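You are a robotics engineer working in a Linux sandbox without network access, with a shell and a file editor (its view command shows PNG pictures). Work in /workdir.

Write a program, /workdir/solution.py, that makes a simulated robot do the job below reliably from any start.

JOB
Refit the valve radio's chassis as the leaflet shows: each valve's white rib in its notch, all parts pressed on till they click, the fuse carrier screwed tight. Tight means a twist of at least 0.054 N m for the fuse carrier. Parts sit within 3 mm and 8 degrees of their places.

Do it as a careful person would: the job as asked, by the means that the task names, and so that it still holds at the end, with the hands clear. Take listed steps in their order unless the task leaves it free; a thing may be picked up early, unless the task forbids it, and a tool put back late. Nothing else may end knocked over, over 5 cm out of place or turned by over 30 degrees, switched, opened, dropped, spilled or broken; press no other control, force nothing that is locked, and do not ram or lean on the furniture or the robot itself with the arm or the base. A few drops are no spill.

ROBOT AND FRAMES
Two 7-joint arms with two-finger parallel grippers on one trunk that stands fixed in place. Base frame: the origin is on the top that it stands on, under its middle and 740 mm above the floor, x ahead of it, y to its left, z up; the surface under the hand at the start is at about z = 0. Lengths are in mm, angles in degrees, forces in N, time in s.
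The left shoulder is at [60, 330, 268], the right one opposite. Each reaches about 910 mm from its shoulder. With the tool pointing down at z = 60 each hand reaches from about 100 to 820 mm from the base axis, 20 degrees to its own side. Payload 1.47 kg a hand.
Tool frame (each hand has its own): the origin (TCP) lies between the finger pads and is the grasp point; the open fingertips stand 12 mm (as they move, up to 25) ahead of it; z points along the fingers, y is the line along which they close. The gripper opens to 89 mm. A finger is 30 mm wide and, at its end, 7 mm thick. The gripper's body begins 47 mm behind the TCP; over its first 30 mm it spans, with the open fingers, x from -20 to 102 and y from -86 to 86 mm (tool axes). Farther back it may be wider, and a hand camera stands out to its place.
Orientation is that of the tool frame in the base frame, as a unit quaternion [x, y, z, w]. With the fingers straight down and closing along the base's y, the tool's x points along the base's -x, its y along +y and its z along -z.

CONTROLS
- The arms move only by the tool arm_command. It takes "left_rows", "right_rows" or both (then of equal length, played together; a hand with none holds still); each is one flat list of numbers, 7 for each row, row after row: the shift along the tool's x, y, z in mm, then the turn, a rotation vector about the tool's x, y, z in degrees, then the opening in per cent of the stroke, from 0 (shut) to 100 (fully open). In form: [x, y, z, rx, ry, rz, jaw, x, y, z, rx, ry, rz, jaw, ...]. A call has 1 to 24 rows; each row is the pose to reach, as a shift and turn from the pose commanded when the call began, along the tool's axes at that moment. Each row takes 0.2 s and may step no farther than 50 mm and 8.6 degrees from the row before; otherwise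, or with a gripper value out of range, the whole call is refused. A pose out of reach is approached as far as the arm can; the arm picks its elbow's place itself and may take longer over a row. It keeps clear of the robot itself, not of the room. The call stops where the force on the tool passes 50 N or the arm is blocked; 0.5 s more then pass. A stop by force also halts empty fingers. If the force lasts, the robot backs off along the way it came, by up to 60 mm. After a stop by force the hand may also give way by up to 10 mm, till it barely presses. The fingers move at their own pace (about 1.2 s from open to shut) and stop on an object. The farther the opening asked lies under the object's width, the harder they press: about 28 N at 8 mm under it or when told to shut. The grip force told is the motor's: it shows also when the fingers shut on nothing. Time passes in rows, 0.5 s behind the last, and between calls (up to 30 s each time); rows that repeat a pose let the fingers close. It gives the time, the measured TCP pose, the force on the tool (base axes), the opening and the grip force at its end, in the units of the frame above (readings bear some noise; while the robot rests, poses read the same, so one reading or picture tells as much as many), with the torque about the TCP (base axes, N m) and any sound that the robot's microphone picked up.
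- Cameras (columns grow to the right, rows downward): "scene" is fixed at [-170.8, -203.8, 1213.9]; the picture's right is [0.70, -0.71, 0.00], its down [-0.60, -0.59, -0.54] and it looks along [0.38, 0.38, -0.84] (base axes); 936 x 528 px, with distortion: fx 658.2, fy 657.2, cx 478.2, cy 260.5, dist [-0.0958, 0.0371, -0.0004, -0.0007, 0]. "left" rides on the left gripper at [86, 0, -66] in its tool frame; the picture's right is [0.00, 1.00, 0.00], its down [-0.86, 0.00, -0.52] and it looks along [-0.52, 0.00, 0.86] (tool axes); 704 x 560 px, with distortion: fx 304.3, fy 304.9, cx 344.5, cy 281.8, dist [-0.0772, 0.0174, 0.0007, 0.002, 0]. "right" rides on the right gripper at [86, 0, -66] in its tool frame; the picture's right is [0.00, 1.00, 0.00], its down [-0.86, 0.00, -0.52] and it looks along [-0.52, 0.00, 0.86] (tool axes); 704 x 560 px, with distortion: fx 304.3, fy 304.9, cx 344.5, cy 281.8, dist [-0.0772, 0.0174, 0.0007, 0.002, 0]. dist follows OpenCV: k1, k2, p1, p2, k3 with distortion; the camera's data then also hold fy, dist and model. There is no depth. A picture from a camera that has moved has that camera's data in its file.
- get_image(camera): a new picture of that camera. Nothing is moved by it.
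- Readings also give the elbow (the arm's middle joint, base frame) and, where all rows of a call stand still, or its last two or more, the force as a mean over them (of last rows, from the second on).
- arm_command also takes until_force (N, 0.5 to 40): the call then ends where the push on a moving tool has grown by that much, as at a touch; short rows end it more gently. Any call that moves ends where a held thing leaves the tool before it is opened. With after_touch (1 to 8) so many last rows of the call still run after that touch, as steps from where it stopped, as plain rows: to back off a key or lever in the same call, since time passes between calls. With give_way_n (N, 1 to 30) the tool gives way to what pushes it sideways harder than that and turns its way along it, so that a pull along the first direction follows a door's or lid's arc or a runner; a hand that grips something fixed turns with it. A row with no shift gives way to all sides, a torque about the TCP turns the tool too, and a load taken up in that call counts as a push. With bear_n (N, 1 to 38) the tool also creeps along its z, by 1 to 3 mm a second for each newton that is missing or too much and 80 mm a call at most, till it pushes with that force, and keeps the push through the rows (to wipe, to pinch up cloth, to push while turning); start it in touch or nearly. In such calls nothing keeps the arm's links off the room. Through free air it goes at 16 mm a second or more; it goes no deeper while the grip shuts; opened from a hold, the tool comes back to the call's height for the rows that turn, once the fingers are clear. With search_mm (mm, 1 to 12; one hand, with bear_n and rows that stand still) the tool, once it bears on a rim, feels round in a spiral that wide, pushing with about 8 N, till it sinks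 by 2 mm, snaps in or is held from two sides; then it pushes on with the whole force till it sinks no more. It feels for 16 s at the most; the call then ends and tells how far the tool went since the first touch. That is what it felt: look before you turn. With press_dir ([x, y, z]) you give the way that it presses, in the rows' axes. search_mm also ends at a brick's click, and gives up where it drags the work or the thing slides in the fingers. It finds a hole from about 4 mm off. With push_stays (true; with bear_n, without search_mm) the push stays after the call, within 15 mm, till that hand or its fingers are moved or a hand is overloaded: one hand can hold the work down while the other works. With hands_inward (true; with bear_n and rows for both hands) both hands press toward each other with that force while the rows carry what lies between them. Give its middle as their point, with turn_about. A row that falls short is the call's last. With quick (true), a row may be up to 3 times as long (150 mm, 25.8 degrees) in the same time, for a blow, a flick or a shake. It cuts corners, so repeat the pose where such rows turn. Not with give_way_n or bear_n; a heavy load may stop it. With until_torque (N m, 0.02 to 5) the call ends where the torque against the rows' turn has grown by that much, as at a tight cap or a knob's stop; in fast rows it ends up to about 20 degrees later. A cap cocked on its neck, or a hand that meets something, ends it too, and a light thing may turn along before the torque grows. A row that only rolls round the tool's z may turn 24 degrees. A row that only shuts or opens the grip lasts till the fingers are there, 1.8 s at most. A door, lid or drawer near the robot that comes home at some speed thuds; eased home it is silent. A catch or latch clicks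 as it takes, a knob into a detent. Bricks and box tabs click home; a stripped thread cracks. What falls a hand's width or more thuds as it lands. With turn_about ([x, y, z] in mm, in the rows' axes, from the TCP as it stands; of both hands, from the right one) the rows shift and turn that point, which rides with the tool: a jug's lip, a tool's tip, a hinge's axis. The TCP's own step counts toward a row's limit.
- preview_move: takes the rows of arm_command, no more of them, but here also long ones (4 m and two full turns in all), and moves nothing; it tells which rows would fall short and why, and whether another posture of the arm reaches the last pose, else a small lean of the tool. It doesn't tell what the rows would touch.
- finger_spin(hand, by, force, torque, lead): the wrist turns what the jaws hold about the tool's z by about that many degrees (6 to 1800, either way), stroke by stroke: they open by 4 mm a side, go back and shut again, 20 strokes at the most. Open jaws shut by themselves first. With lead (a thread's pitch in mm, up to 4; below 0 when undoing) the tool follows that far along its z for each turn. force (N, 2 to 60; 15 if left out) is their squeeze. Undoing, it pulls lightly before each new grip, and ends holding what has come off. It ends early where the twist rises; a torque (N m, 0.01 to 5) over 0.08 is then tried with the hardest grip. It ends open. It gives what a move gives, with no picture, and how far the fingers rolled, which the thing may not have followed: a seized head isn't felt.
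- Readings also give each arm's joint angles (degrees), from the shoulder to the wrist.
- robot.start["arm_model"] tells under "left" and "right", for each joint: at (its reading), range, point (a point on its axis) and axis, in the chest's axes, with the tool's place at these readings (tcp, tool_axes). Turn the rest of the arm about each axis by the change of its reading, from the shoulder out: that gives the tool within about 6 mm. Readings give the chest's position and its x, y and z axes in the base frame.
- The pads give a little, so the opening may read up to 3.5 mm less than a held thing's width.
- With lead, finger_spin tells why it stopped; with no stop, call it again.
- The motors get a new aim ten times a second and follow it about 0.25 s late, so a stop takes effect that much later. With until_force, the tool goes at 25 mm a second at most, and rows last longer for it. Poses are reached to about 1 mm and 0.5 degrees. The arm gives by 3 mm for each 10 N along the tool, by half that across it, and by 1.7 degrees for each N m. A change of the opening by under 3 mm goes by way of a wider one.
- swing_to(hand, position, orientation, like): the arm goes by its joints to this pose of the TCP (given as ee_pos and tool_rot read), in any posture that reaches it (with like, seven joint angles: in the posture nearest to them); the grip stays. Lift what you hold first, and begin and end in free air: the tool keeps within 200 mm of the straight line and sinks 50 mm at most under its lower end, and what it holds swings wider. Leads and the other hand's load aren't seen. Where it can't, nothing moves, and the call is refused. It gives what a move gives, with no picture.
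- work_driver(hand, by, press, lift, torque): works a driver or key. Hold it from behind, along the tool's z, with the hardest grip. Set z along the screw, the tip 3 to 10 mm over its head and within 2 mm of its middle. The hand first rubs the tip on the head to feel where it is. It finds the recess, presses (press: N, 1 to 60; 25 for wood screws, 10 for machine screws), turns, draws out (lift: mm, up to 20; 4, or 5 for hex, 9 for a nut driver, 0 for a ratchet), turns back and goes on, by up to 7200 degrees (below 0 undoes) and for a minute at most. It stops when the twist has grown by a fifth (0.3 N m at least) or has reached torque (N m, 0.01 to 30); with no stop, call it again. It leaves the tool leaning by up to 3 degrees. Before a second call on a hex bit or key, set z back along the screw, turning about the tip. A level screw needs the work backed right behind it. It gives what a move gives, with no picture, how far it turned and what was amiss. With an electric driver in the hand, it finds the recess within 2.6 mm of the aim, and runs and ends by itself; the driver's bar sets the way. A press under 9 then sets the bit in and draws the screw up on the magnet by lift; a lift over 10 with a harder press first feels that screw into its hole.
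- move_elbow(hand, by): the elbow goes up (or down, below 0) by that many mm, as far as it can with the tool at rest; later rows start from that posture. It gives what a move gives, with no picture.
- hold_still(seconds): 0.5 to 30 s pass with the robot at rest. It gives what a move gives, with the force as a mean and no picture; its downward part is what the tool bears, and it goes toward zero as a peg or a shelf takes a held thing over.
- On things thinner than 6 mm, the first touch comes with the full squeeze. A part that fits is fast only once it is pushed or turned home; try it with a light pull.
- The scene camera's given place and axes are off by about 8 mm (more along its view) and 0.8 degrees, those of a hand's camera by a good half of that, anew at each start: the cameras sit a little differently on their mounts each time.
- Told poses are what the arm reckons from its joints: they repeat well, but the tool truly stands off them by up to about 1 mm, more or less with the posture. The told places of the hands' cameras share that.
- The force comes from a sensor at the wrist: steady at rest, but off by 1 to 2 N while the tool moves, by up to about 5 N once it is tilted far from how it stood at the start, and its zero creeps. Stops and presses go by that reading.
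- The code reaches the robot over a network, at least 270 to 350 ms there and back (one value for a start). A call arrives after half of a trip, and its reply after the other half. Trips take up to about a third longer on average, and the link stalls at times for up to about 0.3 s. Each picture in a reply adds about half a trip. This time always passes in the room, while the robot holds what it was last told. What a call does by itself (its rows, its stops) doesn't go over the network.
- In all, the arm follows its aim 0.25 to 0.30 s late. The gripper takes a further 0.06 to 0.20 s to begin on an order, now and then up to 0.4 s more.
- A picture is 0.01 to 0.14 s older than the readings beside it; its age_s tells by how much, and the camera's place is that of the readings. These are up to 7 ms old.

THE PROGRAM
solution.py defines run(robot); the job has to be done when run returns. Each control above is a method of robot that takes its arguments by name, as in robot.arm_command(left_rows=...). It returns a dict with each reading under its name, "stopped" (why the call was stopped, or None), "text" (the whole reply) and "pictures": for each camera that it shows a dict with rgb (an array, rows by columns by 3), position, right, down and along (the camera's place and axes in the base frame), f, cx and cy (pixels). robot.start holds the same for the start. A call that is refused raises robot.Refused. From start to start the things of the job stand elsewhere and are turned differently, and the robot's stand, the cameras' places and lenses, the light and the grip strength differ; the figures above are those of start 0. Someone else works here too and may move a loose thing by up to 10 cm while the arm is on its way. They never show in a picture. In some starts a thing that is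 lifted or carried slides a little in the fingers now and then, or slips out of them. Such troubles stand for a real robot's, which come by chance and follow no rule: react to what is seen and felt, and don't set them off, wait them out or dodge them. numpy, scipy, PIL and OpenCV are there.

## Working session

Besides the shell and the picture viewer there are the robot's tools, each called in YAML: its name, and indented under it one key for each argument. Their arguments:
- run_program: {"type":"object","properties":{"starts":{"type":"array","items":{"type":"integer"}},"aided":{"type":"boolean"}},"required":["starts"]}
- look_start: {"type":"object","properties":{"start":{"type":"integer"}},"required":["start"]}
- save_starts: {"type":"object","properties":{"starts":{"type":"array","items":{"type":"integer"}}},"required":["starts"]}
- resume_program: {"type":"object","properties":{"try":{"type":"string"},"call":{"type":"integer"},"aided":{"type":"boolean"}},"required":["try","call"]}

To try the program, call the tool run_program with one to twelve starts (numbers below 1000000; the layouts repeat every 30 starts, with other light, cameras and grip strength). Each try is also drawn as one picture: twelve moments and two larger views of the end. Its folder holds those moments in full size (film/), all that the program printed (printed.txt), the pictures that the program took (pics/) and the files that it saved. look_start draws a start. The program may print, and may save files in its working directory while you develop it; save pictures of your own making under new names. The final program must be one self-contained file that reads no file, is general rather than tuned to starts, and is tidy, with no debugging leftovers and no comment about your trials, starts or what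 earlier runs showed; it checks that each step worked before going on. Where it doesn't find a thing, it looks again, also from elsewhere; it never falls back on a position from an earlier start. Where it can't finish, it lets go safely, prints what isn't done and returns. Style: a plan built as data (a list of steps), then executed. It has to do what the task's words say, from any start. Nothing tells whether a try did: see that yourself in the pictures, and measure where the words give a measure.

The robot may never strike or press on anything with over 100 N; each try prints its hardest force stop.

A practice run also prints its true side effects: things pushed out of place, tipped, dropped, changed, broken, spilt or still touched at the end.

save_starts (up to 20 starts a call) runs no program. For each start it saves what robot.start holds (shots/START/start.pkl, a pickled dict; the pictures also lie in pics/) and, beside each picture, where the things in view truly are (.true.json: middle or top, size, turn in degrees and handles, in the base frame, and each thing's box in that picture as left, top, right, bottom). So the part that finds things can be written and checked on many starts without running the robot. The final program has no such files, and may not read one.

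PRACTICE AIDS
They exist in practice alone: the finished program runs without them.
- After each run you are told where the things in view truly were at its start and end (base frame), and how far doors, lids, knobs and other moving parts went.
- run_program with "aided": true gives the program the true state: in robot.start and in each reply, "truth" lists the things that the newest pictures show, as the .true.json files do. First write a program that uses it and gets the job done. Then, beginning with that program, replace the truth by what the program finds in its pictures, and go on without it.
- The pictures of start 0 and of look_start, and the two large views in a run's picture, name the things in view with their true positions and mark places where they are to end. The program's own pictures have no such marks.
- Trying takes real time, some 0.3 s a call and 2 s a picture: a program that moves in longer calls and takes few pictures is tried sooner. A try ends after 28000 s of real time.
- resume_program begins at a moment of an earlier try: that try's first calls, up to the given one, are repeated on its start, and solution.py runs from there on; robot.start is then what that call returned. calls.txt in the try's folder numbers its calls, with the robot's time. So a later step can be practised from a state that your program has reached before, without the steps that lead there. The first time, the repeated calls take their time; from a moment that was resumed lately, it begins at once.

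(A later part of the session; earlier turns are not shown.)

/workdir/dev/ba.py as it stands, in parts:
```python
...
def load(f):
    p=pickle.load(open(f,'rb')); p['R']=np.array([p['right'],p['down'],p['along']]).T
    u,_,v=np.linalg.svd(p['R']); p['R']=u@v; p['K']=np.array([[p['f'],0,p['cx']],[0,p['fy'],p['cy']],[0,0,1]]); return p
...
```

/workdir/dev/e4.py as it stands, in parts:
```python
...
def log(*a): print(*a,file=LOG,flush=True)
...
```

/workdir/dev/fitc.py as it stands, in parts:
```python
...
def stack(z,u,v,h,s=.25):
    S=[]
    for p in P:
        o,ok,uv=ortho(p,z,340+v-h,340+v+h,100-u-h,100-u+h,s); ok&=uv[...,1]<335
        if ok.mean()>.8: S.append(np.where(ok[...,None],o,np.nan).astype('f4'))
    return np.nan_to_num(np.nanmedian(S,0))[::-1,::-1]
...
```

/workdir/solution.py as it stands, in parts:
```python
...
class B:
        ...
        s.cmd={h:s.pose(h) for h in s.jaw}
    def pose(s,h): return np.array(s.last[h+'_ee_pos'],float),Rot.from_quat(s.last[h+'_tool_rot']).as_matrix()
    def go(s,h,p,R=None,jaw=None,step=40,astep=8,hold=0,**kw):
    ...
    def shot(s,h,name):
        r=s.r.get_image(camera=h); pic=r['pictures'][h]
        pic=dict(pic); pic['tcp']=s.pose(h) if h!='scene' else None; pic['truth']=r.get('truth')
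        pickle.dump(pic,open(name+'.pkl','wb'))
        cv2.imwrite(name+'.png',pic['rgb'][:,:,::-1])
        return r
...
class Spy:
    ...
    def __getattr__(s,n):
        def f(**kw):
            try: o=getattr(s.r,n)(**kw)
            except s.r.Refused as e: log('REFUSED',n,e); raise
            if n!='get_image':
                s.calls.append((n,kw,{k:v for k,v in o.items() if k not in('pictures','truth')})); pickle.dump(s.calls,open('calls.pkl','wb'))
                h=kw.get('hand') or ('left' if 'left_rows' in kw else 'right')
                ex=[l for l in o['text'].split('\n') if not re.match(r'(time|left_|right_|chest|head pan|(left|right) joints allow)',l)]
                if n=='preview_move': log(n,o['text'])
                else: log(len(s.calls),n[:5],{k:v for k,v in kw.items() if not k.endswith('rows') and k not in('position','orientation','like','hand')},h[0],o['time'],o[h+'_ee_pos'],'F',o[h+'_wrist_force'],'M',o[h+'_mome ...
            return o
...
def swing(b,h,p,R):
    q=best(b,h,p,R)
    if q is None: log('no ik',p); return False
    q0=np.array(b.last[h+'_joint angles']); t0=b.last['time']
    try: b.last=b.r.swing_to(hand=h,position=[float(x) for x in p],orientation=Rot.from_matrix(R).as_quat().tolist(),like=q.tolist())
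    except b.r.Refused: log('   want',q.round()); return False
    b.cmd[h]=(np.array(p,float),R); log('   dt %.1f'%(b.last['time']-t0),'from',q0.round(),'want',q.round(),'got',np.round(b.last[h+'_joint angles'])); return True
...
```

```bash
mkdir -p /workdir/src; cd /workdir; cat > src/b_arm.py <<'E'
# ---------------------------------------------------------------- geometry

UP = np.array([0.0, 0.0, 1.0])


def turn(axis, degrees):
    """Rotation matrices about a coordinate axis (0, 1 or 2)."""
    angle = np.radians(np.asarray(degrees, float))
    i, j = (axis + 1) % 3, (axis + 2) % 3
    matrix = np.zeros(angle.shape + (3, 3))
    matrix[..., axis, axis] = 1
    matrix[..., i, i] = matrix[..., j, j] = np.cos(angle)
    matrix[..., j, i] = np.sin(angle)
    matrix[..., i, j] = -np.sin(angle)
    return matrix


def spin(vector):
    """The rotation matrix of a rotation vector in degrees."""
    return cv2.Rodrigues(np.radians(np.asarray(vector, float)))[0]


def spin_of(matrix):
    return Rotation.from_matrix(matrix).as_rotvec(degrees=True)


def length(vector):
    return np.linalg.norm(vector, axis=-1)


def unit(vector):
    return vector / np.maximum(length(vector), 1e-9)[..., None]


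def wrap(degrees, period=360):
    return (degrees + period / 2) % period - period / 2


def bearing(vector):
    return np.degrees(np.arctan2(vector[..., 1], vector[..., 0]))


def tool_axes(yaw, pitch):
    """The tool pointing down, its camera toward yaw + 180, leaning about the closing axis."""
    return turn(2, yaw) @ turn(1, pitch + 180)


# ---------------------------------------------------------------- the arms' shape

HANDS = ("left", "right")
OTHER = {"left": "right", "right": "left"}
SHOULDER = {"left": np.array([60.0, 330, 268]), "right": np.array([60.0, -330, 268])}
JOINT_SIGN = {"left": np.array([-1.0, 1, -1, -1, -1, 1, -1]), "right": np.array([1.0, 1, 1, -1, 1, 1, 1])}
JOINT_ZERO = np.array([0, 0, 0, 180.0, 0, 0, 0])
JOINT_LOW = np.array([-175.0, -116, -175, -3, -175, -95, -175])
JOINT_HIGH = np.array([175.0, 118, 175, 181, 175, 178, 175])
LINKS = (((0, 0, 0), 0), ((0, 0, 0), -90), ((0, -293, 0), 90), ((52.5, 0, 0), 90),
         ((77.5, -342.5, 0), 90), ((0, 0, 0), 90), ((76, 97, 0), -90))
FLANGE = 150.0
FULL_OPENING = 88.8

# Balls that cover the right arm: link, x, y, z in the link's frame, radius.
ARM_BALLS = np.array([
    (0, 0, 0, -240, 52), (0, 0, 0, -195, 48), (0, 0, 0, -150, 48), (0, 0, 0, -105, 48),
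    (0, 0, 0, -55, 48), (0, 0, 0, 0, 52), (0, 0, 45, 0, 52), (0, 0, 88, 0, 50),
    (1, 0, -55, 88, 48), (1, 0, -115, 80, 48), (1, 0, -130, 10, 50), (1, 0, -175, 0, 48),
    (2, 0, 0, -65, 48), (2, 15, 0, -20, 48), (2, 52, 0, 0, 50), (2, 52, -50, 0, 50),
    (3, 0, 0, 80, 48), (3, 40, -50, 78, 42), (3, 75, -90, 60, 46), (3, 77, -88, 0, 46),
    (3, 77, -140, 0, 44), (3, 77, -190, 0, 44),
    (4, 0, 25, -110, 34), (4, 0, 60, -60, 32), (4, 0, 55, 0, 42), (4, 0, 0, 0, 44),
    (5, 35, 0, -10, 44), (5, 76, -25, 0, 44), (5, 76, 20, 0, 44), (5, 76, 60, 0, 42)], float)
ARM_LINK = ARM_BALLS[:, 0].astype(int)
# Balls that cover the gripper's body and its camera: x, y, z in the tool frame, radius.
BODY_BALLS = np.array(
    [(x, y, -65, 18) for x in (-4, 16) for y in (-35, -12, 12, 35)]
    + [(0, y, z, 38) for y in (-14, 14) for z in (-100, -140)]
    + [(-46, y, z, 17) for y in (-9, 9) for z in (-92, -114)]
    + [(x, y, z, 15) for x, z in ((84, -82), (95, -76), (104, -96)) for y in (-10, 10)]
    + [(60, 0, -110, 14)], float)


def fingertip(opening):
    """How far the fingertips stand ahead of the TCP."""
    return -30.0 + math.sqrt(55.0 ** 2 - (opening / 2 - 9) ** 2)


def hand_balls(opening):
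    """Balls that cover the whole gripper at this opening."""
    half, tip = opening / 2, fingertip(opening)
    finger = [(x, half + y, tip - z, 3.5) for x in (-11.5, -4, 4, 11.5)
              for y, z in ((3.5, 3.5), (8.5, 12))]
    finger += [(x, half + 8, tip - z, 4) for x in (-11, 11) for z in (23, 34)]
    finger += [(x, half + 9, tip - 46, 8) for x in (-7, 7)]
    finger += [(0, half + 26, tip - 60, 9), (0, 45 + 0.37 * opening, tip - 70 - 0.1 * opening, 9)]
    finger = np.array(finger)
    return np.r_[BODY_BALLS, finger, finger * (1, -1, 1, 1)]


def link_frames(hand, joints):
    """Origins and axes of the seven links and of the tool, for any array of postures."""
    angles = np.asarray(joints, float) * JOINT_SIGN[hand] + JOINT_ZERO
    origin, axes, origins, frames = SHOULDER[hand], np.eye(3), [], []
    for i, (offset, twist) in enumerate(LINKS):
        origin = origin + axes @ np.array(offset, float)
        axes = axes @ turn(0, twist) @ turn(2, angles[..., i])
        origins.append(np.broadcast_to(origin, angles.shape[:-1] + (3,)))
        frames.append(axes)
    return np.stack(origins + [origin + FLANGE * axes[..., 2]], -2), np.stack(frames + [axes], -3)


def tool_pose(hand, joints):
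    origins, frames = link_frames(hand, joints)
    return origins[..., 7, :], frames[..., 7, :, :]


def carry_balls(balls, position, axes):
    """Balls given in a frame, put into the base frame."""
    centres = position[..., None, :] + balls[:, :3] @ np.swapaxes(axes, -1, -2)
    return np.concatenate([centres, np.broadcast_to(balls[:, 3:], centres.shape[:-1] + (1,))], -1)


def arm_balls(hand, joints):
    origins, frames = link_frames(hand, joints)
    offsets = ARM_BALLS[:, 1:4].copy()
    if hand == "left":
        offsets[np.arange(len(offsets)), 1 + ARM_LINK % 2] *= -1
    centres = origins[..., ARM_LINK, :] + (frames[..., ARM_LINK, :, :] @ offsets[..., None])[..., 0]
    return np.concatenate([centres, np.broadcast_to(ARM_BALLS[:, 4:], centres.shape[:-1] + (1,))], -1)


def ball_gap(some, others):
    """The least distance between two sets of balls."""
    a, b = some[..., :3], others[..., :3]
    squares = (a * a).sum(-1)[..., None] + (b * b).sum(-1)[..., None, :] - 2 * a @ np.swapaxes(b, -1, -2)
    return (np.sqrt(np.maximum(squares, 0)) - some[..., None, 3] - others[..., None, :, 3]).min((-1, -2))


def own_gap(arm, hand):
    """The least distance between the parts of one arm that can meet."""
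    return np.min([ball_gap(hand, arm[..., :23, :]), ball_gap(arm[..., 22:, :], arm[..., :14, :]),
                   ball_gap(arm[..., 19:22, :], arm[..., :10, :])], 0)


def postures(hand, position, axes):
    """All postures that reach the given poses, over a grid of last joint angles (NaN: none)."""
    last = np.arange(-171.0, 172, 3)
    position, axes = position[..., None, :], axes[..., None, :, :]
    wrist_axes = axes @ turn(2, -last) @ turn(0, 90)
    reach = position - FLANGE * axes[..., 2] - wrist_axes @ np.array([76.0, 97, 0]) - SHOULDER[hand]
    upper, fore, found = math.hypot(293, 52.5), math.hypot(342.5, 77.5), []
    with np.errstate(invalid="ignore", divide="ignore"):
        bend = np.arccos((length(reach) ** 2 - upper ** 2 - fore ** 2) / (2 * upper * fore))
        q4 = np.degrees(math.atan2(293, 52.5) + math.atan2(342.5, 77.5) - bend)
        elbow_axes = turn(0, 90) @ turn(2, q4)
        line3 = unit(np.array([52.5, 0, 293]) + elbow_axes @ np.array([77.5, -342.5, 0]))
        cos5 = -(elbow_axes[..., 1] * line3).sum(-1)
        side3 = -elbow_axes[..., 1] - cos5[..., None] * line3
        line = unit(reach)
        cos6 = (wrist_axes[..., 2] * line).sum(-1)
        side6 = unit(wrist_axes[..., 2] - cos6[..., None] * line)
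        swivel = (-cos5 / length(side3) * cos6 / np.sqrt(1 - cos6 ** 2))[..., None]
        frame3 = np.stack([line3, unit(side3), np.cross(line3, unit(side3))], -2)
        for branch in (1, -1):
            side = swivel * side6 + branch * np.sqrt(1 - swivel ** 2) * np.cross(line, side6)
            top = np.stack([line, side, np.cross(line, side)], -1) @ frame3
            rest = np.swapaxes(top @ elbow_axes @ turn(0, 90), -1, -2) @ wrist_axes
            q5, q6 = np.arctan2(rest[..., 0, 2], -rest[..., 1, 2]), np.arctan2(rest[..., 2, 0], rest[..., 2, 1])
            for flip in (1, -1):
                angles = (np.arctan2(flip * top[..., 1, 2], flip * top[..., 0, 2]),
                          flip * np.arccos(top[..., 2, 2].clip(-1, 1)),
                          np.arctan2(flip * top[..., 2, 1], -flip * top[..., 2, 0]),
                          np.radians(q4), q5, q6, np.radians(last) + 0 * q5)
                found.append((np.degrees(np.stack(angles, -1)) - JOINT_ZERO) * JOINT_SIGN[hand])
        found = np.concatenate(found, -2)
        found[~((found > JOINT_LOW + 3) & (found < JOINT_HIGH - 3)).all(-1)] = np.nan
    return found


def glide(hand, joints, shift, steps=4):
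    """The postures along a straight move of the tool, by least joint motion (NaN: out of reach)."""
    joints = np.array(joints, float)
    start, axes = tool_pose(hand, joints)
    way = []
    for k in range(1, steps + 1):
        for _ in range(3):
            origins, frames = link_frames(hand, joints)
            hinges = frames[..., :7, :, 2] * JOINT_SIGN[hand][:, None]
            rates = np.concatenate([np.cross(hinges, origins[..., 7:, :] - origins[..., :7, :]), 200 * hinges], -1)
            error = np.concatenate([start + shift * k / steps - origins[..., 7, :],
                                    100 * np.cross(frames[..., 7, :, :], axes, axis=-2).sum(-1)], -1)
            effort = np.linalg.solve(np.swapaxes(rates, -1, -2) @ rates + 20 * np.eye(6), error[..., None])
            joints = joints + np.degrees(rates @ effort)[..., 0].clip(-20, 20)
        good = (length(error) < 2) & ((joints > JOINT_LOW + 2) & (joints < JOINT_HIGH - 2)).all(-1)
        way.append(np.where(good[..., None], joints, np.nan))
    return np.stack(way, -2)


E
cat > dev/t1.py <<'E'
import math,numpy as np,cv2,pickle,re,time
from scipy.spatial.transform import Rotation
exec(open('src/b_arm.py').read())
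np.set_printoptions(precision=0,suppress=True,linewidth=170)
for s in (2,3,7):
    L=open(f'runs/007_start{s}/log.txt').read().split('== try')[1:]
    for l in L:
        q=np.array(re.findall(r'want \[(.*?)\]',l)[0].split(),float); a=arm_balls('left',q); p,R=tool_pose('left',q); h=carry_balls(hand_balls(88),p,R)
        print(s,l.split('\n')[0],'REF' if 'REFUSED' in l else 'ok ',q,p,np.array([ball_gap(h,a[:23]),ball_gap(a[22:],a[:14]),ball_gap(a[19:22],a[:10])]))
t=time.time(); Q=postures('left',np.array([400,100,100.])+np.zeros((24,3)),tool_axes(np.arange(24)*15.,0)); print(time.time()-t,Q.shape)
q=Q[3][~np.isnan(Q[3,:,0])]; print(len(q),abs(tool_pose('left',q)[0]-[400,100,100]).max()); t=time.time(); g=glide('left',q,UP*150); print(time.time()-t,g[5],tool_pose('left',g[5])[0])
E
python3 dev/t1.py; python3 - <<'E'
import pickle,json
p=pickle.load(open('/workdir/runs/007_start68/filter_pre.pkl','rb')); print([ (t['name'],t['centre'],t['yaw']) for t in p['truth']['things'] if 'filter' in t['name']] if isinstance(p['truth'],dict) else [t for t in p['truth'] if 'filter' in t['name']])
print([t for t in json.load(open('/workdir/shots/1/pics/000_scene.true.json'))['things'] if t['tilt']>3])
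E
grep -n "" runs/007_start68/log.txt | sed -n '/pick filter/,+12p' | cut -c1-200
```

```text
2  180 0 REF [  16.  -41.  -12.  156.  171.  -65. -162.] [178. 347. 199.] [  9.  74. 135.]
2  180 -15 ok  [  29.  -27.  -27.  149.  171.  -70. -162.] [181. 348. 202.] [ 37. 110. 162.]
2  90 0 REF [ -31.  -41.   12.  156. -171.  -65.   72.] [178. 344. 199.] [-19.  67. 106.]
2  -90 0 REF [ -31.  -41.   12.  156. -171.  -65. -108.] [178. 344. 199.] [-19.  67. 106.]
2  130 0 REF [ -31.  -41.   12.  156. -171.  -65.  112.] [178. 344. 199.] [-20.  67. 106.]
2  180 -25 REF [ -7. -51.  -0. 160.  -0.  96.  -0.] [178. 344. 199.] [ 52. 126. 112.]
3  180 0 REF [ -38.  -38.  -12.  154.  172.  -64. -164.] [126. 442. 201.] [ 20.  84. 139.]
3  180 -15 ok  [ -24.  -24.  -27.  147.  172.  -69. -164.] [128. 445. 201.] [ 48. 119. 165.]
3  90 0 REF [ -82.  -38.   12.  154. -172.  -64.   74.] [124. 443. 201.] [ -8.  77. 111.]
3  -90 0 REF [ -82.  -38.   12.  154. -172.  -64. -106.] [124. 443. 201.] [ -8.  77. 111.]
3  130 0 REF [ -82.  -38.   12.  154. -172.  -64.  114.] [124. 443. 201.] [ -9.  77. 111.]
3  180 -25 REF [-60. -48.  -0. 158.  -0.  94.  -0.] [127. 447. 202.] [ 67. 132. 116.]
7  180 0 ok  [-100.  -36.  -13.  153.  171.  -63. -164.] [-17. 446. 199.] [ 27.  89. 142.]
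7  180 -15 REF [-161.  -22.   30.  146. -172.  -69.  164.] [-15. 445. 199.] [ 26.  90. 107.]
7  90 0 REF [-145.  -36.   13.  153. -171.  -63.   74.] [-13. 448. 199.] [ -1.  81. 112.]
7  -90 0 REF [-145.  -36.   13.  153. -171.  -63. -106.] [-13. 448. 199.] [ -1.  81. 112.]
7  130 0 REF [-145.  -36.   13.  153. -171.  -63.  114.] [-13. 448. 199.] [ -4.  81. 112.]
7  180 -25 REF [-122.  -45.   -0.  157.   -0.   93.   -0.] [-15. 450. 200.] [ 74. 135. 119.]
0.007047891616821289 (24, 460, 7)
138 1.3358203432289883e-12
0.010470867156982422 [[-15.  44.  74. 107. 133. -67. 121.]
 [-17.  43.  78. 103. 136. -72. 119.]
 [-17.  41.  80.  99. 138. -77. 117.]
 [-17.  40.  82.  95. 140. -82. 115.]] [[400. 100. 137.]
 [400. 100. 175.]
 [400. 100. 212.]
 [400. 100. 250.]]
40:== pick filter
41:32 swing {} r 78.5 [334.5, -127.8, 170.2] F [0.1, 0.0, 0.0] M [0.01, 0.0, 0.0] o 41.9 0.0  
42:   dt 2.0 from [  27.  -47.   -3.  160.   -2.   67. -154.] want [  35.  -21.    1.  148.    0.   53. -114.] got [  35.  -21.    1.  148.    1.   53. -114.]
43:33 arm_c {} r 80.1 [333.5, -128.2, 139.9] F [0.0, 0.3, 0.3] M [-0.03, -0.01, 0.01] o 46.8 0.2  
44:34 arm_c {} r 82.0 [334.5, -128.2, 73.5] F [-4.7, -3.6, 18.1] M [-0.47, 0.37, -0.02] o 49.3 5.5  
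45:35 arm_c {} r 84.0 [334.9, -127.3, 53.8] F [-0.1, -1.4, 5.2] M [0.01, -0.02, 0.02] o 50.8 2.5  
46:36 arm_c {} r 85.5 [335.1, -127.2, 53.9] F [-0.6, 0.3, 5.3] M [-0.03, 0.04, 0.01] o 48.0 18.7  
47:37 arm_c {} r 87.0 [335.5, -127.3, 85.3] F [0.0, 0.3, 0.8] M [-0.01, -0.02, 0.02] o 19.5 0.0 stopped in row 3 (right hand): the held thing left the tool; the commanded pose is now the measured one 
48:38 swing {} r 89.1 [400.4, -119.8, 329.7] F [0.1, 0.2, 0.2] M [-0.03, 0.01, 0.0] o 19.2 0.1  
49:   dt 2.1 from [  35.  -10.    1.  154.    0.   35. -114.] want [  33.  -15.   -1.  116.   -0.   79. -148.] got [  36.  -15.   -4.  116.   -1.   79. -148.]
50:39 arm_c {} l 91.7 [399.1, -50.9, 299.4] F [-0.2, 0.0, -0.3] M [-0.04, -0.01, 0.02] o 88.7 0.0  
51:40 arm_c {} l 94.5 [399.1, 150.1, 369.6] F [0.3, 0.0, -0.2] M [-0.01, 0.02, -0.05] o 88.7 0.1  
52:41 swing {} r 96.3 [333.9, -128.4, 169.8] F [0.1, 0.2, 0.3] M [-0.02, 0.02, 0.02] o 19.2 0.0  Traceback (most recent call last):
  File "<stdin>", line 2, in <module>
TypeError: 'NoneType' object is not iterable
```

```bash
cd /workdir; python3 - <<'E'
import pickle,json,glob
for f in sorted(glob.glob('runs/00[56]*/[cp]0[0-3].pkl'))[::2]+sorted(glob.glob('runs/007_start*8/*_pre.pkl'))[:3]:
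    p=pickle.load(open(f,'rb')); T=p['truth']
    if T: T=T['things'] if isinstance(T,dict) else T
    print(f,T and [t['name'][:9]+('*' if 'box' in t else '') for t in T])
for s in range(30):
  for f in glob.glob(f'shots/{s}/pics/*scene.true.json'):
    T=json.load(open(f))['things']; print(s,[t['name'] for t in T if 'coil' in t['name'] or 'knob' in t['name'] or 'block' in t['name']],[t for t in T if t['tilt']>3])
E
```

```text
runs/005_start8/c00.pkl None
runs/005_start8/c02.pkl None
runs/006_start1/p00.pkl ['radio cha', 'red valve', 'screening', 'gold valv', 'screening', 'screening', 'square fi', 'square fi', 'black val', 'silver va', 'orange ca', 'orange ca', 'fuse carr', 'white vol', 'green wav', 'yellow wa']
runs/006_start1/p02.pkl ['radio cha', 'red valve', 'screening', 'gold valv', 'screening', 'screening', 'square fi', 'square fi', 'black val', 'silver va', 'orange ca', 'orange ca', 'fuse carr', 'white vol', 'green wav', 'yellow wa']
runs/006_start15/p00.pkl ['radio cha', 'red valve', 'screening', 'gold valv', 'screening', 'blue valv', 'screening', 'square fi', 'square fi', 'black val', 'silver va', 'orange ca', 'orange ca', 'fuse carr', 'white vol', 'green wav']
runs/006_start15/p02.pkl ['radio cha', 'red valve', 'screening', 'gold valv', 'screening', 'blue valv', 'screening', 'square fi', 'square fi', 'black val', 'silver va', 'orange ca', 'orange ca', 'fuse carr', 'white vol', 'green wav']
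runs/006_start8/p00.pkl ['radio cha', 'red valve', 'screening', 'gold valv', 'screening', 'blue valv', 'screening', 'square fi', 'square fi', 'black val', 'silver va', 'orange ca', 'orange ca', 'fuse carr', 'white vol', 'green wav']
runs/006_start8/p02.pkl ['radio cha', 'red valve', 'screening', 'gold valv', 'screening', 'blue valv', 'screening', 'square fi', 'square fi', 'black val', 'silver va', 'orange ca', 'orange ca', 'fuse carr', 'white vol', 'green wav']
runs/006_start9/p00.pkl ['radio cha', 'red valve', 'screening', 'gold valv', 'screening', 'blue valv', 'screening', 'square fi', 'square fi', 'black val', 'silver va', 'orange ca', 'orange ca', 'fuse carr', 'white vol', 'green wav']
runs/006_start9/p02.pkl ['radio cha', 'red valve', 'screening', 'gold valv', 'screening', 'blue valv', 'screening', 'square fi', 'square fi', 'black val', 'silver va', 'orange ca', 'orange ca', 'fuse carr', 'white vol', 'green wav']
runs/007_start38/can_pre.pkl None
runs/007_start38/coil_pre.pkl None
runs/007_start38/fuse_pre.pkl None
0 ['green wave coil'] []
1 ['green wave coil', 'yellow wave coil'] [{'name': 'red valve', 'centre': [170.0, 408.0, 14.0], 'size': [29.0, 30.0, 76.0], 'yaw': 129.0, 'tilt': 90, 'foot_top_z': [-7.0, 35.0], 'box': [350, 150, 372, 180]}]
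2 ['green wave coil'] []
3 ['green wave coil'] []
4 ['green wave coil', 'yellow wave coil', 'purple wave coil'] []
5 ['green wave coil'] []
6 ['green wave coil'] []
7 ['green wave coil', 'yellow wave coil'] []
8 ['green wave coil'] []
9 ['green wave coil'] []
10 ['green wave coil'] []
11 ['green wave coil', 'yellow wave coil'] []
12 ['green wave coil'] []
13 ['yellow wave coil', 'purple wave coil'] []
14 ['green wave coil', 'yellow wave coil', 'purple wave coil'] []
15 ['green wave coil'] []
16 ['green wave coil'] []
17 ['green wave coil'] []
18 ['green wave coil'] []
19 ['green wave coil'] []
20 ['green wave coil'] []
21 ['green wave coil', 'yellow wave coil'] []
22 ['green wave coil'] []
23 ['green wave coil', 'yellow wave coil', 'purple wave coil'] []
24 ['green wave coil'] []
25 ['green wave coil'] []
26 ['green wave coil'] []
27 ['green wave coil'] []
28 ['green wave coil', 'yellow wave coil'] []
29 ['green wave coil'] []
```

```bash
cd /workdir; cat > src/a_head.py <<'E'
"""Refit the valve radio's chassis as the leaflet shows.

The job is the list PLAN. The hand cameras find the chassis and the loose parts; each part is then
picked up, brought over its place, pressed home and checked. Lengths are mm, angles degrees.
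"""
import base64
import heapq
import itertools
import math
import re
import zlib
from collections import namedtuple
from dataclasses import dataclass, field

import cv2
import numpy as np
from scipy.optimize import least_squares
from scipy.spatial.transform import Rotation

E
cat > src/c_move.py <<'E'
# ---------------------------------------------------------------- moving clear of the room

class Trouble(Exception):
    """A step did not go as planned."""


def prism(centre, half, yaw, top, rounding=0.0):
    """An upright obstacle whose footprint is a rectangle widened by a radius."""
    return (centre[0], centre[1], half[0], half[1], yaw, rounding, top)


def prism_gaps(balls, prisms):
    """The distance of each ball from the nearest of the prisms."""
    x, y, half_x, half_y, yaw, rounding, top = np.asarray(prisms, np.float32).T
    balls = balls.astype(np.float32)
    cos, sin = np.cos(np.radians(yaw)), np.sin(np.radians(yaw))
    dx, dy = balls[..., 0:1] - x, balls[..., 1:2] - y
    a, b = abs(dx * cos + dy * sin) - half_x, abs(dy * cos - dx * sin) - half_y
    side = np.hypot(np.maximum(a, 0), np.maximum(b, 0)) + np.minimum(np.maximum(a, b), 0) - rounding
    above = balls[..., 2:3] - top
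    gaps = np.hypot(np.maximum(side, 0), np.maximum(above, 0)) + np.minimum(np.maximum(side, above), 0)
    return gaps.min(-1) - balls[..., 3]


def posture_cost(joints):
    """How awkward a posture is: twisted, folded over at the wrist or near a joint's end."""
    room = np.minimum(joints - JOINT_LOW, JOINT_HIGH - joints)
    return (0.25 * abs(joints[..., 2]) + 0.25 * abs(joints[..., 4]) + 0.5 * np.maximum(10 - joints[..., 5], 0)
            + np.maximum(15 - room, 0).sum(-1))


def swing_time(start, goal):
    return 1.5 + abs(goal - start).max(-1) / 55


class Arms:
    """Both arms: their last readings, straight moves, and swings that keep clear of the room."""

    def __init__(self, robot):
        self.robot = robot
        self.reply = robot.start
        self.aim = {hand: self.pose(hand) for hand in HANDS}
        self.jaw = {hand: FULL_OPENING for hand in HANDS}
        self.load = {hand: np.zeros((0, 4)) for hand in HANDS}
        self.sounds = []

    def pose(self, hand):
        return (np.array(self.reply[hand + "_ee_pos"], float),
                Rotation.from_quat(self.reply[hand + "_tool_rot"]).as_matrix())

    def joints(self, hand):
        return np.array(self.reply[hand + "_joint angles"], float)

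    def opening(self, hand):
        return self.reply[hand + "_opening"]

    def force(self, hand):
        return np.array(self.reply[hand + "_wrist_force"], float)

    def balls(self, hand, joints=None):
        """Balls that cover an arm with its gripper and load, as it stands or in another posture."""
        joints = self.joints(hand) if joints is None else joints
        gripper = np.r_[hand_balls(self.opening(hand)), self.load[hand]]
        return np.concatenate([arm_balls(hand, joints), carry_balls(gripper, *tool_pose(hand, joints))], -2)

    def note(self, reply):
        self.reply = reply
        for line in re.findall(r"heard: (.*)", reply["text"]):
            self.sounds += re.findall(r"\w+", line)
        return reply["stopped"]

    def move(self, hand, position=None, axes=None, jaw=None, step=45.0, dwell=0, **options):
        """Go straight to a pose; returns why the move was stopped, or None."""
        self.jaw[hand] = self.jaw[hand] if jaw is None else min(max(jaw, 0.0), FULL_OPENING)
        position = self.aim[hand][0] if position is None else np.asarray(position, float)
        axes = self.aim[hand][1] if axes is None else axes
        while True:
            origin, frame = self.aim[hand]
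            change = np.r_[(position - origin) @ frame, spin_of(frame.T @ axes)]
            count = max(1, math.ceil(max(length(change[:3]) / step, length(change[3:]) / 8) - 1e-6))
            done = min(count, 24 - dwell)
            rows = [float(value) for k in [*range(1, done + 1)] + [done] * dwell
                    for value in (*(change * k / count), 100 * (self.jaw[hand] / FULL_OPENING))]
            stopped = self.note(self.robot.arm_command(**{hand + "_rows": rows}, **options))
            change *= done / count
            self.aim[hand] = (origin + frame @ change[:3], frame @ spin(change[3:]))
            astray = length(self.pose(hand)[0] - self.aim[hand][0]) > 8
            if stopped or astray or "bear_n" in options:
                self.aim[hand] = self.pose(hand)
                return stopped or ("fell short" if astray and "bear_n" not in options else None)
            if done == count:
                return None

    def gaps(self, hand, joints, obstacles, gripper, others):
        """Room to spare in these postures: to the obstacles, within the arm, to the other arm."""
        arm, tool = arm_balls(hand, joints), carry_balls(gripper, *tool_pose(hand, joints))
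        moving = np.concatenate([arm[..., 6:, :], tool], -2)
        outer = prism_gaps(moving, obstacles)
        outer[..., :len(ARM_BALLS) - 6] -= 5
        return np.stack([np.minimum(outer.min(-1), (moving[..., 2] - moving[..., 3]).min(-1) + 20),
                         own_gap(arm, tool[..., :len(gripper) - len(self.load[hand]), :]),
                         ball_gap(moving, others)], -1)

    def route(self, hand, goal, obstacles, barred=()):
        """Postures to swing through to the goal, or None where there is no clear way."""
        start, others = self.joints(hand), self.balls(OTHER[hand])
        gripper = np.r_[hand_balls(self.opening(hand)), self.load[hand]]
        ends = np.array([start, goal])
        nodes = [ends, glide(hand, ends, 90 * UP, 2)[:, -1], glide(hand, ends, 200 * UP)[:, -1]]
        for share, (q2, q4) in itertools.product((0, 0.25, 0.5, 0.75, 1), ((-10, 115), (-25, 125), (5, 100))):
            q1, q7 = ((1 - share) * start + share * goal)[[0, 6]]
            nodes.append([(q1, q2, 0, q4, 0, 180 - q4 - q2, q7)])
        raised = np.concatenate(nodes[1:3])
        for blend in (0.35, 0.65):
            nodes.append([(1 - blend) * raised[2] + blend * raised[3]])
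        for node, q7 in itertools.product(raised[2:], ends[:, 6]):
            nodes.append([(*node[:6], q7)])
        nodes = np.concatenate(nodes)
        nodes = np.r_[ends, nodes[2:][~np.isnan(nodes[2:]).any(-1)]]
        wanted = np.array([22.0, 30, 45])
        spare = self.gaps(hand, nodes, obstacles, gripper, others)
        usable = [i for i in range(len(nodes)) if i < 2 or (spare[i] >= wanted).all()]

        def clear(i, j):
            if any(abs(nodes[i] - a).max() < 8 and abs(nodes[j] - b).max() < 8 for a, b in barred):
                return False
            share = np.linspace(0, 1, 4 + int(abs(nodes[j] - nodes[i]).max() / 4))[:, None]
            way = (1 - share) * nodes[i] + share * nodes[j]
            track = tool_pose(hand, way)[0]
            line = unit(track[-1] - track[0])
            along = ((track - track[0]) @ line).clip(0, length(track[-1] - track[0]))
            if (length(track - track[0] - along[:, None] * line).max() > 175
                    or track[:, 2].min() < min(track[0, 2], track[-1, 2]) - 38):
                return False
            need = np.minimum(wanted, np.minimum(spare[i] - 3 + 60 * share, spare[j] - 3 + 60 * (1 - share)))
            return (self.gaps(hand, way, obstacles, gripper, others) >= need).all()

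        queue, reached = [(0.0, 0.0, (0,))], set()
        while queue:
            _, cost, path = heapq.heappop(queue)
            last = path[-1]
            if last in reached or (len(path) > 1 and not clear(path[-2], last)):
                continue
            if last == 1:
                return nodes[list(path[1:])]
            reached.add(last)
            for node in usable:
                if node not in reached:
                    total = cost + swing_time(nodes[last], nodes[node])
                    rest = 0 if node == 1 else swing_time(nodes[node], goal)
                    heapq.heappush(queue, (total + rest, total, path + (node,)))
        return None

    def swing(self, hand, goal, obstacles):
        """Bring an arm into a posture by way of free air."""
        barred = []
        for _ in range(6):
            if abs(self.joints(hand) - goal).max() < 0.3:
                return
            way = self.route(hand, goal, obstacles, barred)
            if way is None:
                break
            for joints in way:
                position, axes = tool_pose(hand, joints)
                try:
                    stopped = self.note(self.robot.swing_to(
                        hand=hand, position=position.tolist(), like=joints.tolist(),
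                        orientation=Rotation.from_matrix(axes).as_quat().tolist()))
                except self.robot.Refused:
                    barred.append((self.joints(hand), joints))
                    break
                self.aim[hand] = self.pose(hand) if stopped else (position, axes)
                if stopped:
                    raise Trouble(f"the {hand} arm's swing was stopped: {stopped}")
            else:
                return
        raise Trouble(f"the {hand} arm finds no clear way")

    def settle(self, hand, positions, axes, obstacles, gripper, others, keep=5):
        """For each pose the handiest clear posture and its cost (infinite: there is none)."""
        found = postures(hand, positions, axes)
        costs = np.nan_to_num(posture_cost(found), nan=np.inf)
        order = np.argsort(costs, -1)[:, :3 * keep:3]
        found, costs = np.take_along_axis(found, order[..., None], 1), np.take_along_axis(costs, order, 1)
        real = np.isfinite(costs)
        if real.any():
            spare = self.gaps(hand, found[real], obstacles, gripper, others)
            costs[real] += np.where((spare >= (25, 30, 45)).all(-1), np.maximum(60 - spare, 0).sum(-1) / 4, np.inf)
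        best = costs.argmin(-1)
        return found[np.arange(len(best)), best], costs.min(-1)


E
cat > dev/s1.py <<'E'
import os,json,pickle
LEAF=%s
def room_prisms(leaf,wall):
    x,y,yaw=leaf; P=[prism((0,wall+1000),(3000,1000),0,3000),prism((x+190+1000,0),(1000,3000),0,3000),prism((0,0),(10,0),0,800,45)]
    for z in range(0,270,30):
        P.append(prism(np.array([x,y,0])+turn(2,yaw)@[.577*z+100,0,0],(100,212),yaw,z+30))
    P.append(prism((x,y-1250),(150,550),0,330)); P.append(prism((350,y),(330,900),0,120))
    return P
CAM=np.array([86,0,-66.]); CAMR=np.array([[0,1,0],[-.857,0,-.515],[-.515,0,.857]]).T
def run(robot):
    n=int(re.findall(r'start(\d+)',os.getcwd())[-1]); rng=np.random.default_rng(n); leaf=LEAF[str(n%%30)]
    A=Arms(robot); ob=room_prisms(leaf,max(leaf[1]+545,A.balls('left')[:,1].max()+60)); T=robot.start['truth']; T=T['things'] if isinstance(T,dict) else T
    ch=np.array([t for t in T if 'chassis' in t['name']][0]['centre']); parts=[np.array(t['centre']) for t in T if 'chassis' not in t['name']]
    out=[]
    def shot(h,tag):
        r=robot.get_image(camera=h); p=dict(r['pictures'][h]); p.update(hand=h,tag=tag,truth=r.get('truth'),tcp=A.pose(h),joints={k:A.joints(k) for k in HANDS},opening={k:A.opening(k) for k in HANDS}); p['rgb']=cv2.imencode('.png',p['rgb'])[1]; out.append(p); pickle.dump(out,open('views.pkl','wb'))
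    def park(h):
        s=1 if h=='left' else -1
        for q1 in (-10,10,30,-30):
            q=np.array([q1,-25,0,135,0,70,A.joints(h)[6]])
            if (A.gaps(h,q,ob,hand_balls(88),A.balls(OTHER[h]))>25).all():
                try: A.swing(h,q,ob); return
                except Trouble as e: print(e)
    def look(h,target,dist,tag,yaws=None,pitches=(0,),row=0):
        Y,Pt=np.meshgrid(np.arange(0,360,15.) if yaws is None else yaws,pitches); R=tool_axes(Y.ravel(),Pt.ravel()); d=R@CAMR@unit(np.array([rng.uniform(-.25,.25),-.25+row,1])); pos=target-d*dist-R@CAM
        q,c=A.settle(h,pos,R,ob,hand_balls(88),A.balls(OTHER[h])); c=c+rng.uniform(0,25,len(c))+3*np.nan_to_num(swing_time(A.joints(h),q))
        for i in np.argsort(c)[:3]:
            if c[i]>110: break
            try: A.swing(h,q[i],ob)
            except Trouble as e: print(e); continue
            A.move(h,jaw=rng.choice([88,88,50,42,36,30]) if tag=='part' else 88,dwell=2); shot(h,tag); return True
        return False
    for h in ('left','right'):
        park(OTHER[h]); s=1 if h=='left' else -1
        for dy in ((380,200) if s>0 else (-150,-330)):
            for x in (130,420):
                look(h,np.array([x,leaf[1]+dy,0]),rng.uniform(400,460),'survey',pitches=(0,15))
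        for k in range(4): look(h,ch+rng.uniform(-40,40,3)*[1,1,0],rng.uniform(260,340),'chassis',yaws=np.arange(0,90,15.)+90*k,pitches=(0,-15,15)) or look(h,ch,rng.uniform(380,520),'chassis',yaws=np.arange(0,90,15.)+90*k,pitches=(0,-15,-30))
        mine=[p for p in parts if (p[1]>ch[1])==(s>0)]
        for i in rng.permutation(len(mine))[:5]: look(h,mine[i]+rng.uniform(-30,30,3)*[1,1,0],rng.uniform(230,300),'part',pitches=(0,0,-15,15))
    print(len(out),'views',A.reply['time'])
E
cat > dev/mock0.py <<'E'
import pickle,json,glob,os,time,sys,numpy as np
src=open('solution.py').read(); exec(src)
class Mock:
    class Refused(Exception): pass
    def __init__(s,n):
        s.start=pickle.load(open(f'/workdir/shots/{n}/start.pkl','rb')); s.start['truth']=json.load(open(glob.glob(f'/workdir/shots/{n}/pics/*scene.true.json')[0]))['things']; s.q={h:np.array(s.start[h+'_joint angles']) for h in HANDS}; s.t=0; s.ns=0
    def rep(s):
        r={'text':'','stopped':None,'time':s.t}
        for h in HANDS:
            p,R=tool_pose(h,s.q[h]); r.update({h+'_ee_pos':p,h+'_tool_rot':Rotation.from_matrix(R).as_quat(),h+'_joint angles':s.q[h],h+'_opening':88})
        return r
    def swing_to(s,hand,position,orientation,like): s.t+=swing_time(s.q[hand],np.array(like)); s.q[hand]=np.array(like); s.ns+=1; return s.rep()
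    def arm_command(s,**k): s.t+=1.5; return s.rep()
    def get_image(s,camera): return {'pictures':{camera:{'rgb':np.zeros((2,2,3),'u1')}}}
for n in range(30):
    os.makedirs(f'/tmp/start{n}',exist_ok=True); os.chdir(f'/tmp/start{n}'); t=time.time(); m=Mock(n); run(m); print(n,m.ns,round(time.time()-t,1))
E
python3 - <<'E'
s=''.join(open('/workdir/src/'+f).read() for f in('a_head.py','b_arm.py','c_move.py'))+open('/workdir/dev/s1.py').read()%open('/workdir/dev/leaf.json').read()
open('/workdir/solution.py','w').write(s)
E
python3 dev/mock0.py 2>&1 | tr '\n' ';'
```

```text
24 views 107.28397443174322;0 27 2.0;26 views 117.9549941901699;1 28 1.8;26 views 114.00996914295426;2 28 1.7;26 views 113.84545401063016;3 28 2.0;the left arm finds no clear way;26 views 120.15553214960099;4 29 2.4;26 views 117.43668008787776;5 28 2.0;the left arm finds no clear way;26 views 116.57855539451778;6 28 2.0;the left arm finds no clear way;the left arm finds no clear way;the left arm finds no clear way;the left arm finds no clear way;the left arm finds no clear way;the left arm finds no clear way;the left arm finds no clear way;the left arm finds no clear way;25 views 110.75872743081153;7 28 2.6;26 views 117.4214285405757;8 28 1.5;26 views 116.67584313956517;9 28 1.8;26 views 121.07639266337452;10 30 1.7;the right arm finds no clear way;the right arm finds no clear way;the right arm finds no clear way;25 views 114.06044107720695;11 27 1.9;26 views 118.91997124747898;12 30 1.4;26 views 121.25921323071172;13 28 1.8;22 views 99.61566515503549;14 24 1.7;26 views 117.22685155690982;15 28 1.5;the left arm finds no clear way;the left arm finds no clear way;the left arm finds no clear way;25 views 116.46461074695829;16 27 3.2;26 views 113.8002703391359;17 28 1.5;23 views 101.69800232527653;18 26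 1.5;23 views 115.3263198381864;19 26 1.5;25 views 115.22190844387265;20 27 1.5;26 views 131.6810629591812;21 30 1.9;26 views 115.27054607796674;22 29 1.9;25 views 112.88729116694279;23 28 1.5;26 views 126.48619889638739;24 28 2.0;25 views 119.29692951072981;25 30 1.8;23 views 106.785036715601;26 27 1.5;26 views 122.37143157042226;27 28 1.7;the left arm finds no clear way;the left arm finds no clear way;the left arm finds no clear way;25 views 115.43143489685778;28 28 1.9;the left arm finds no clear way;the left arm finds no clear way;the left arm finds no clear way;25 views 112.62167007735529;29 29 1.9;
```

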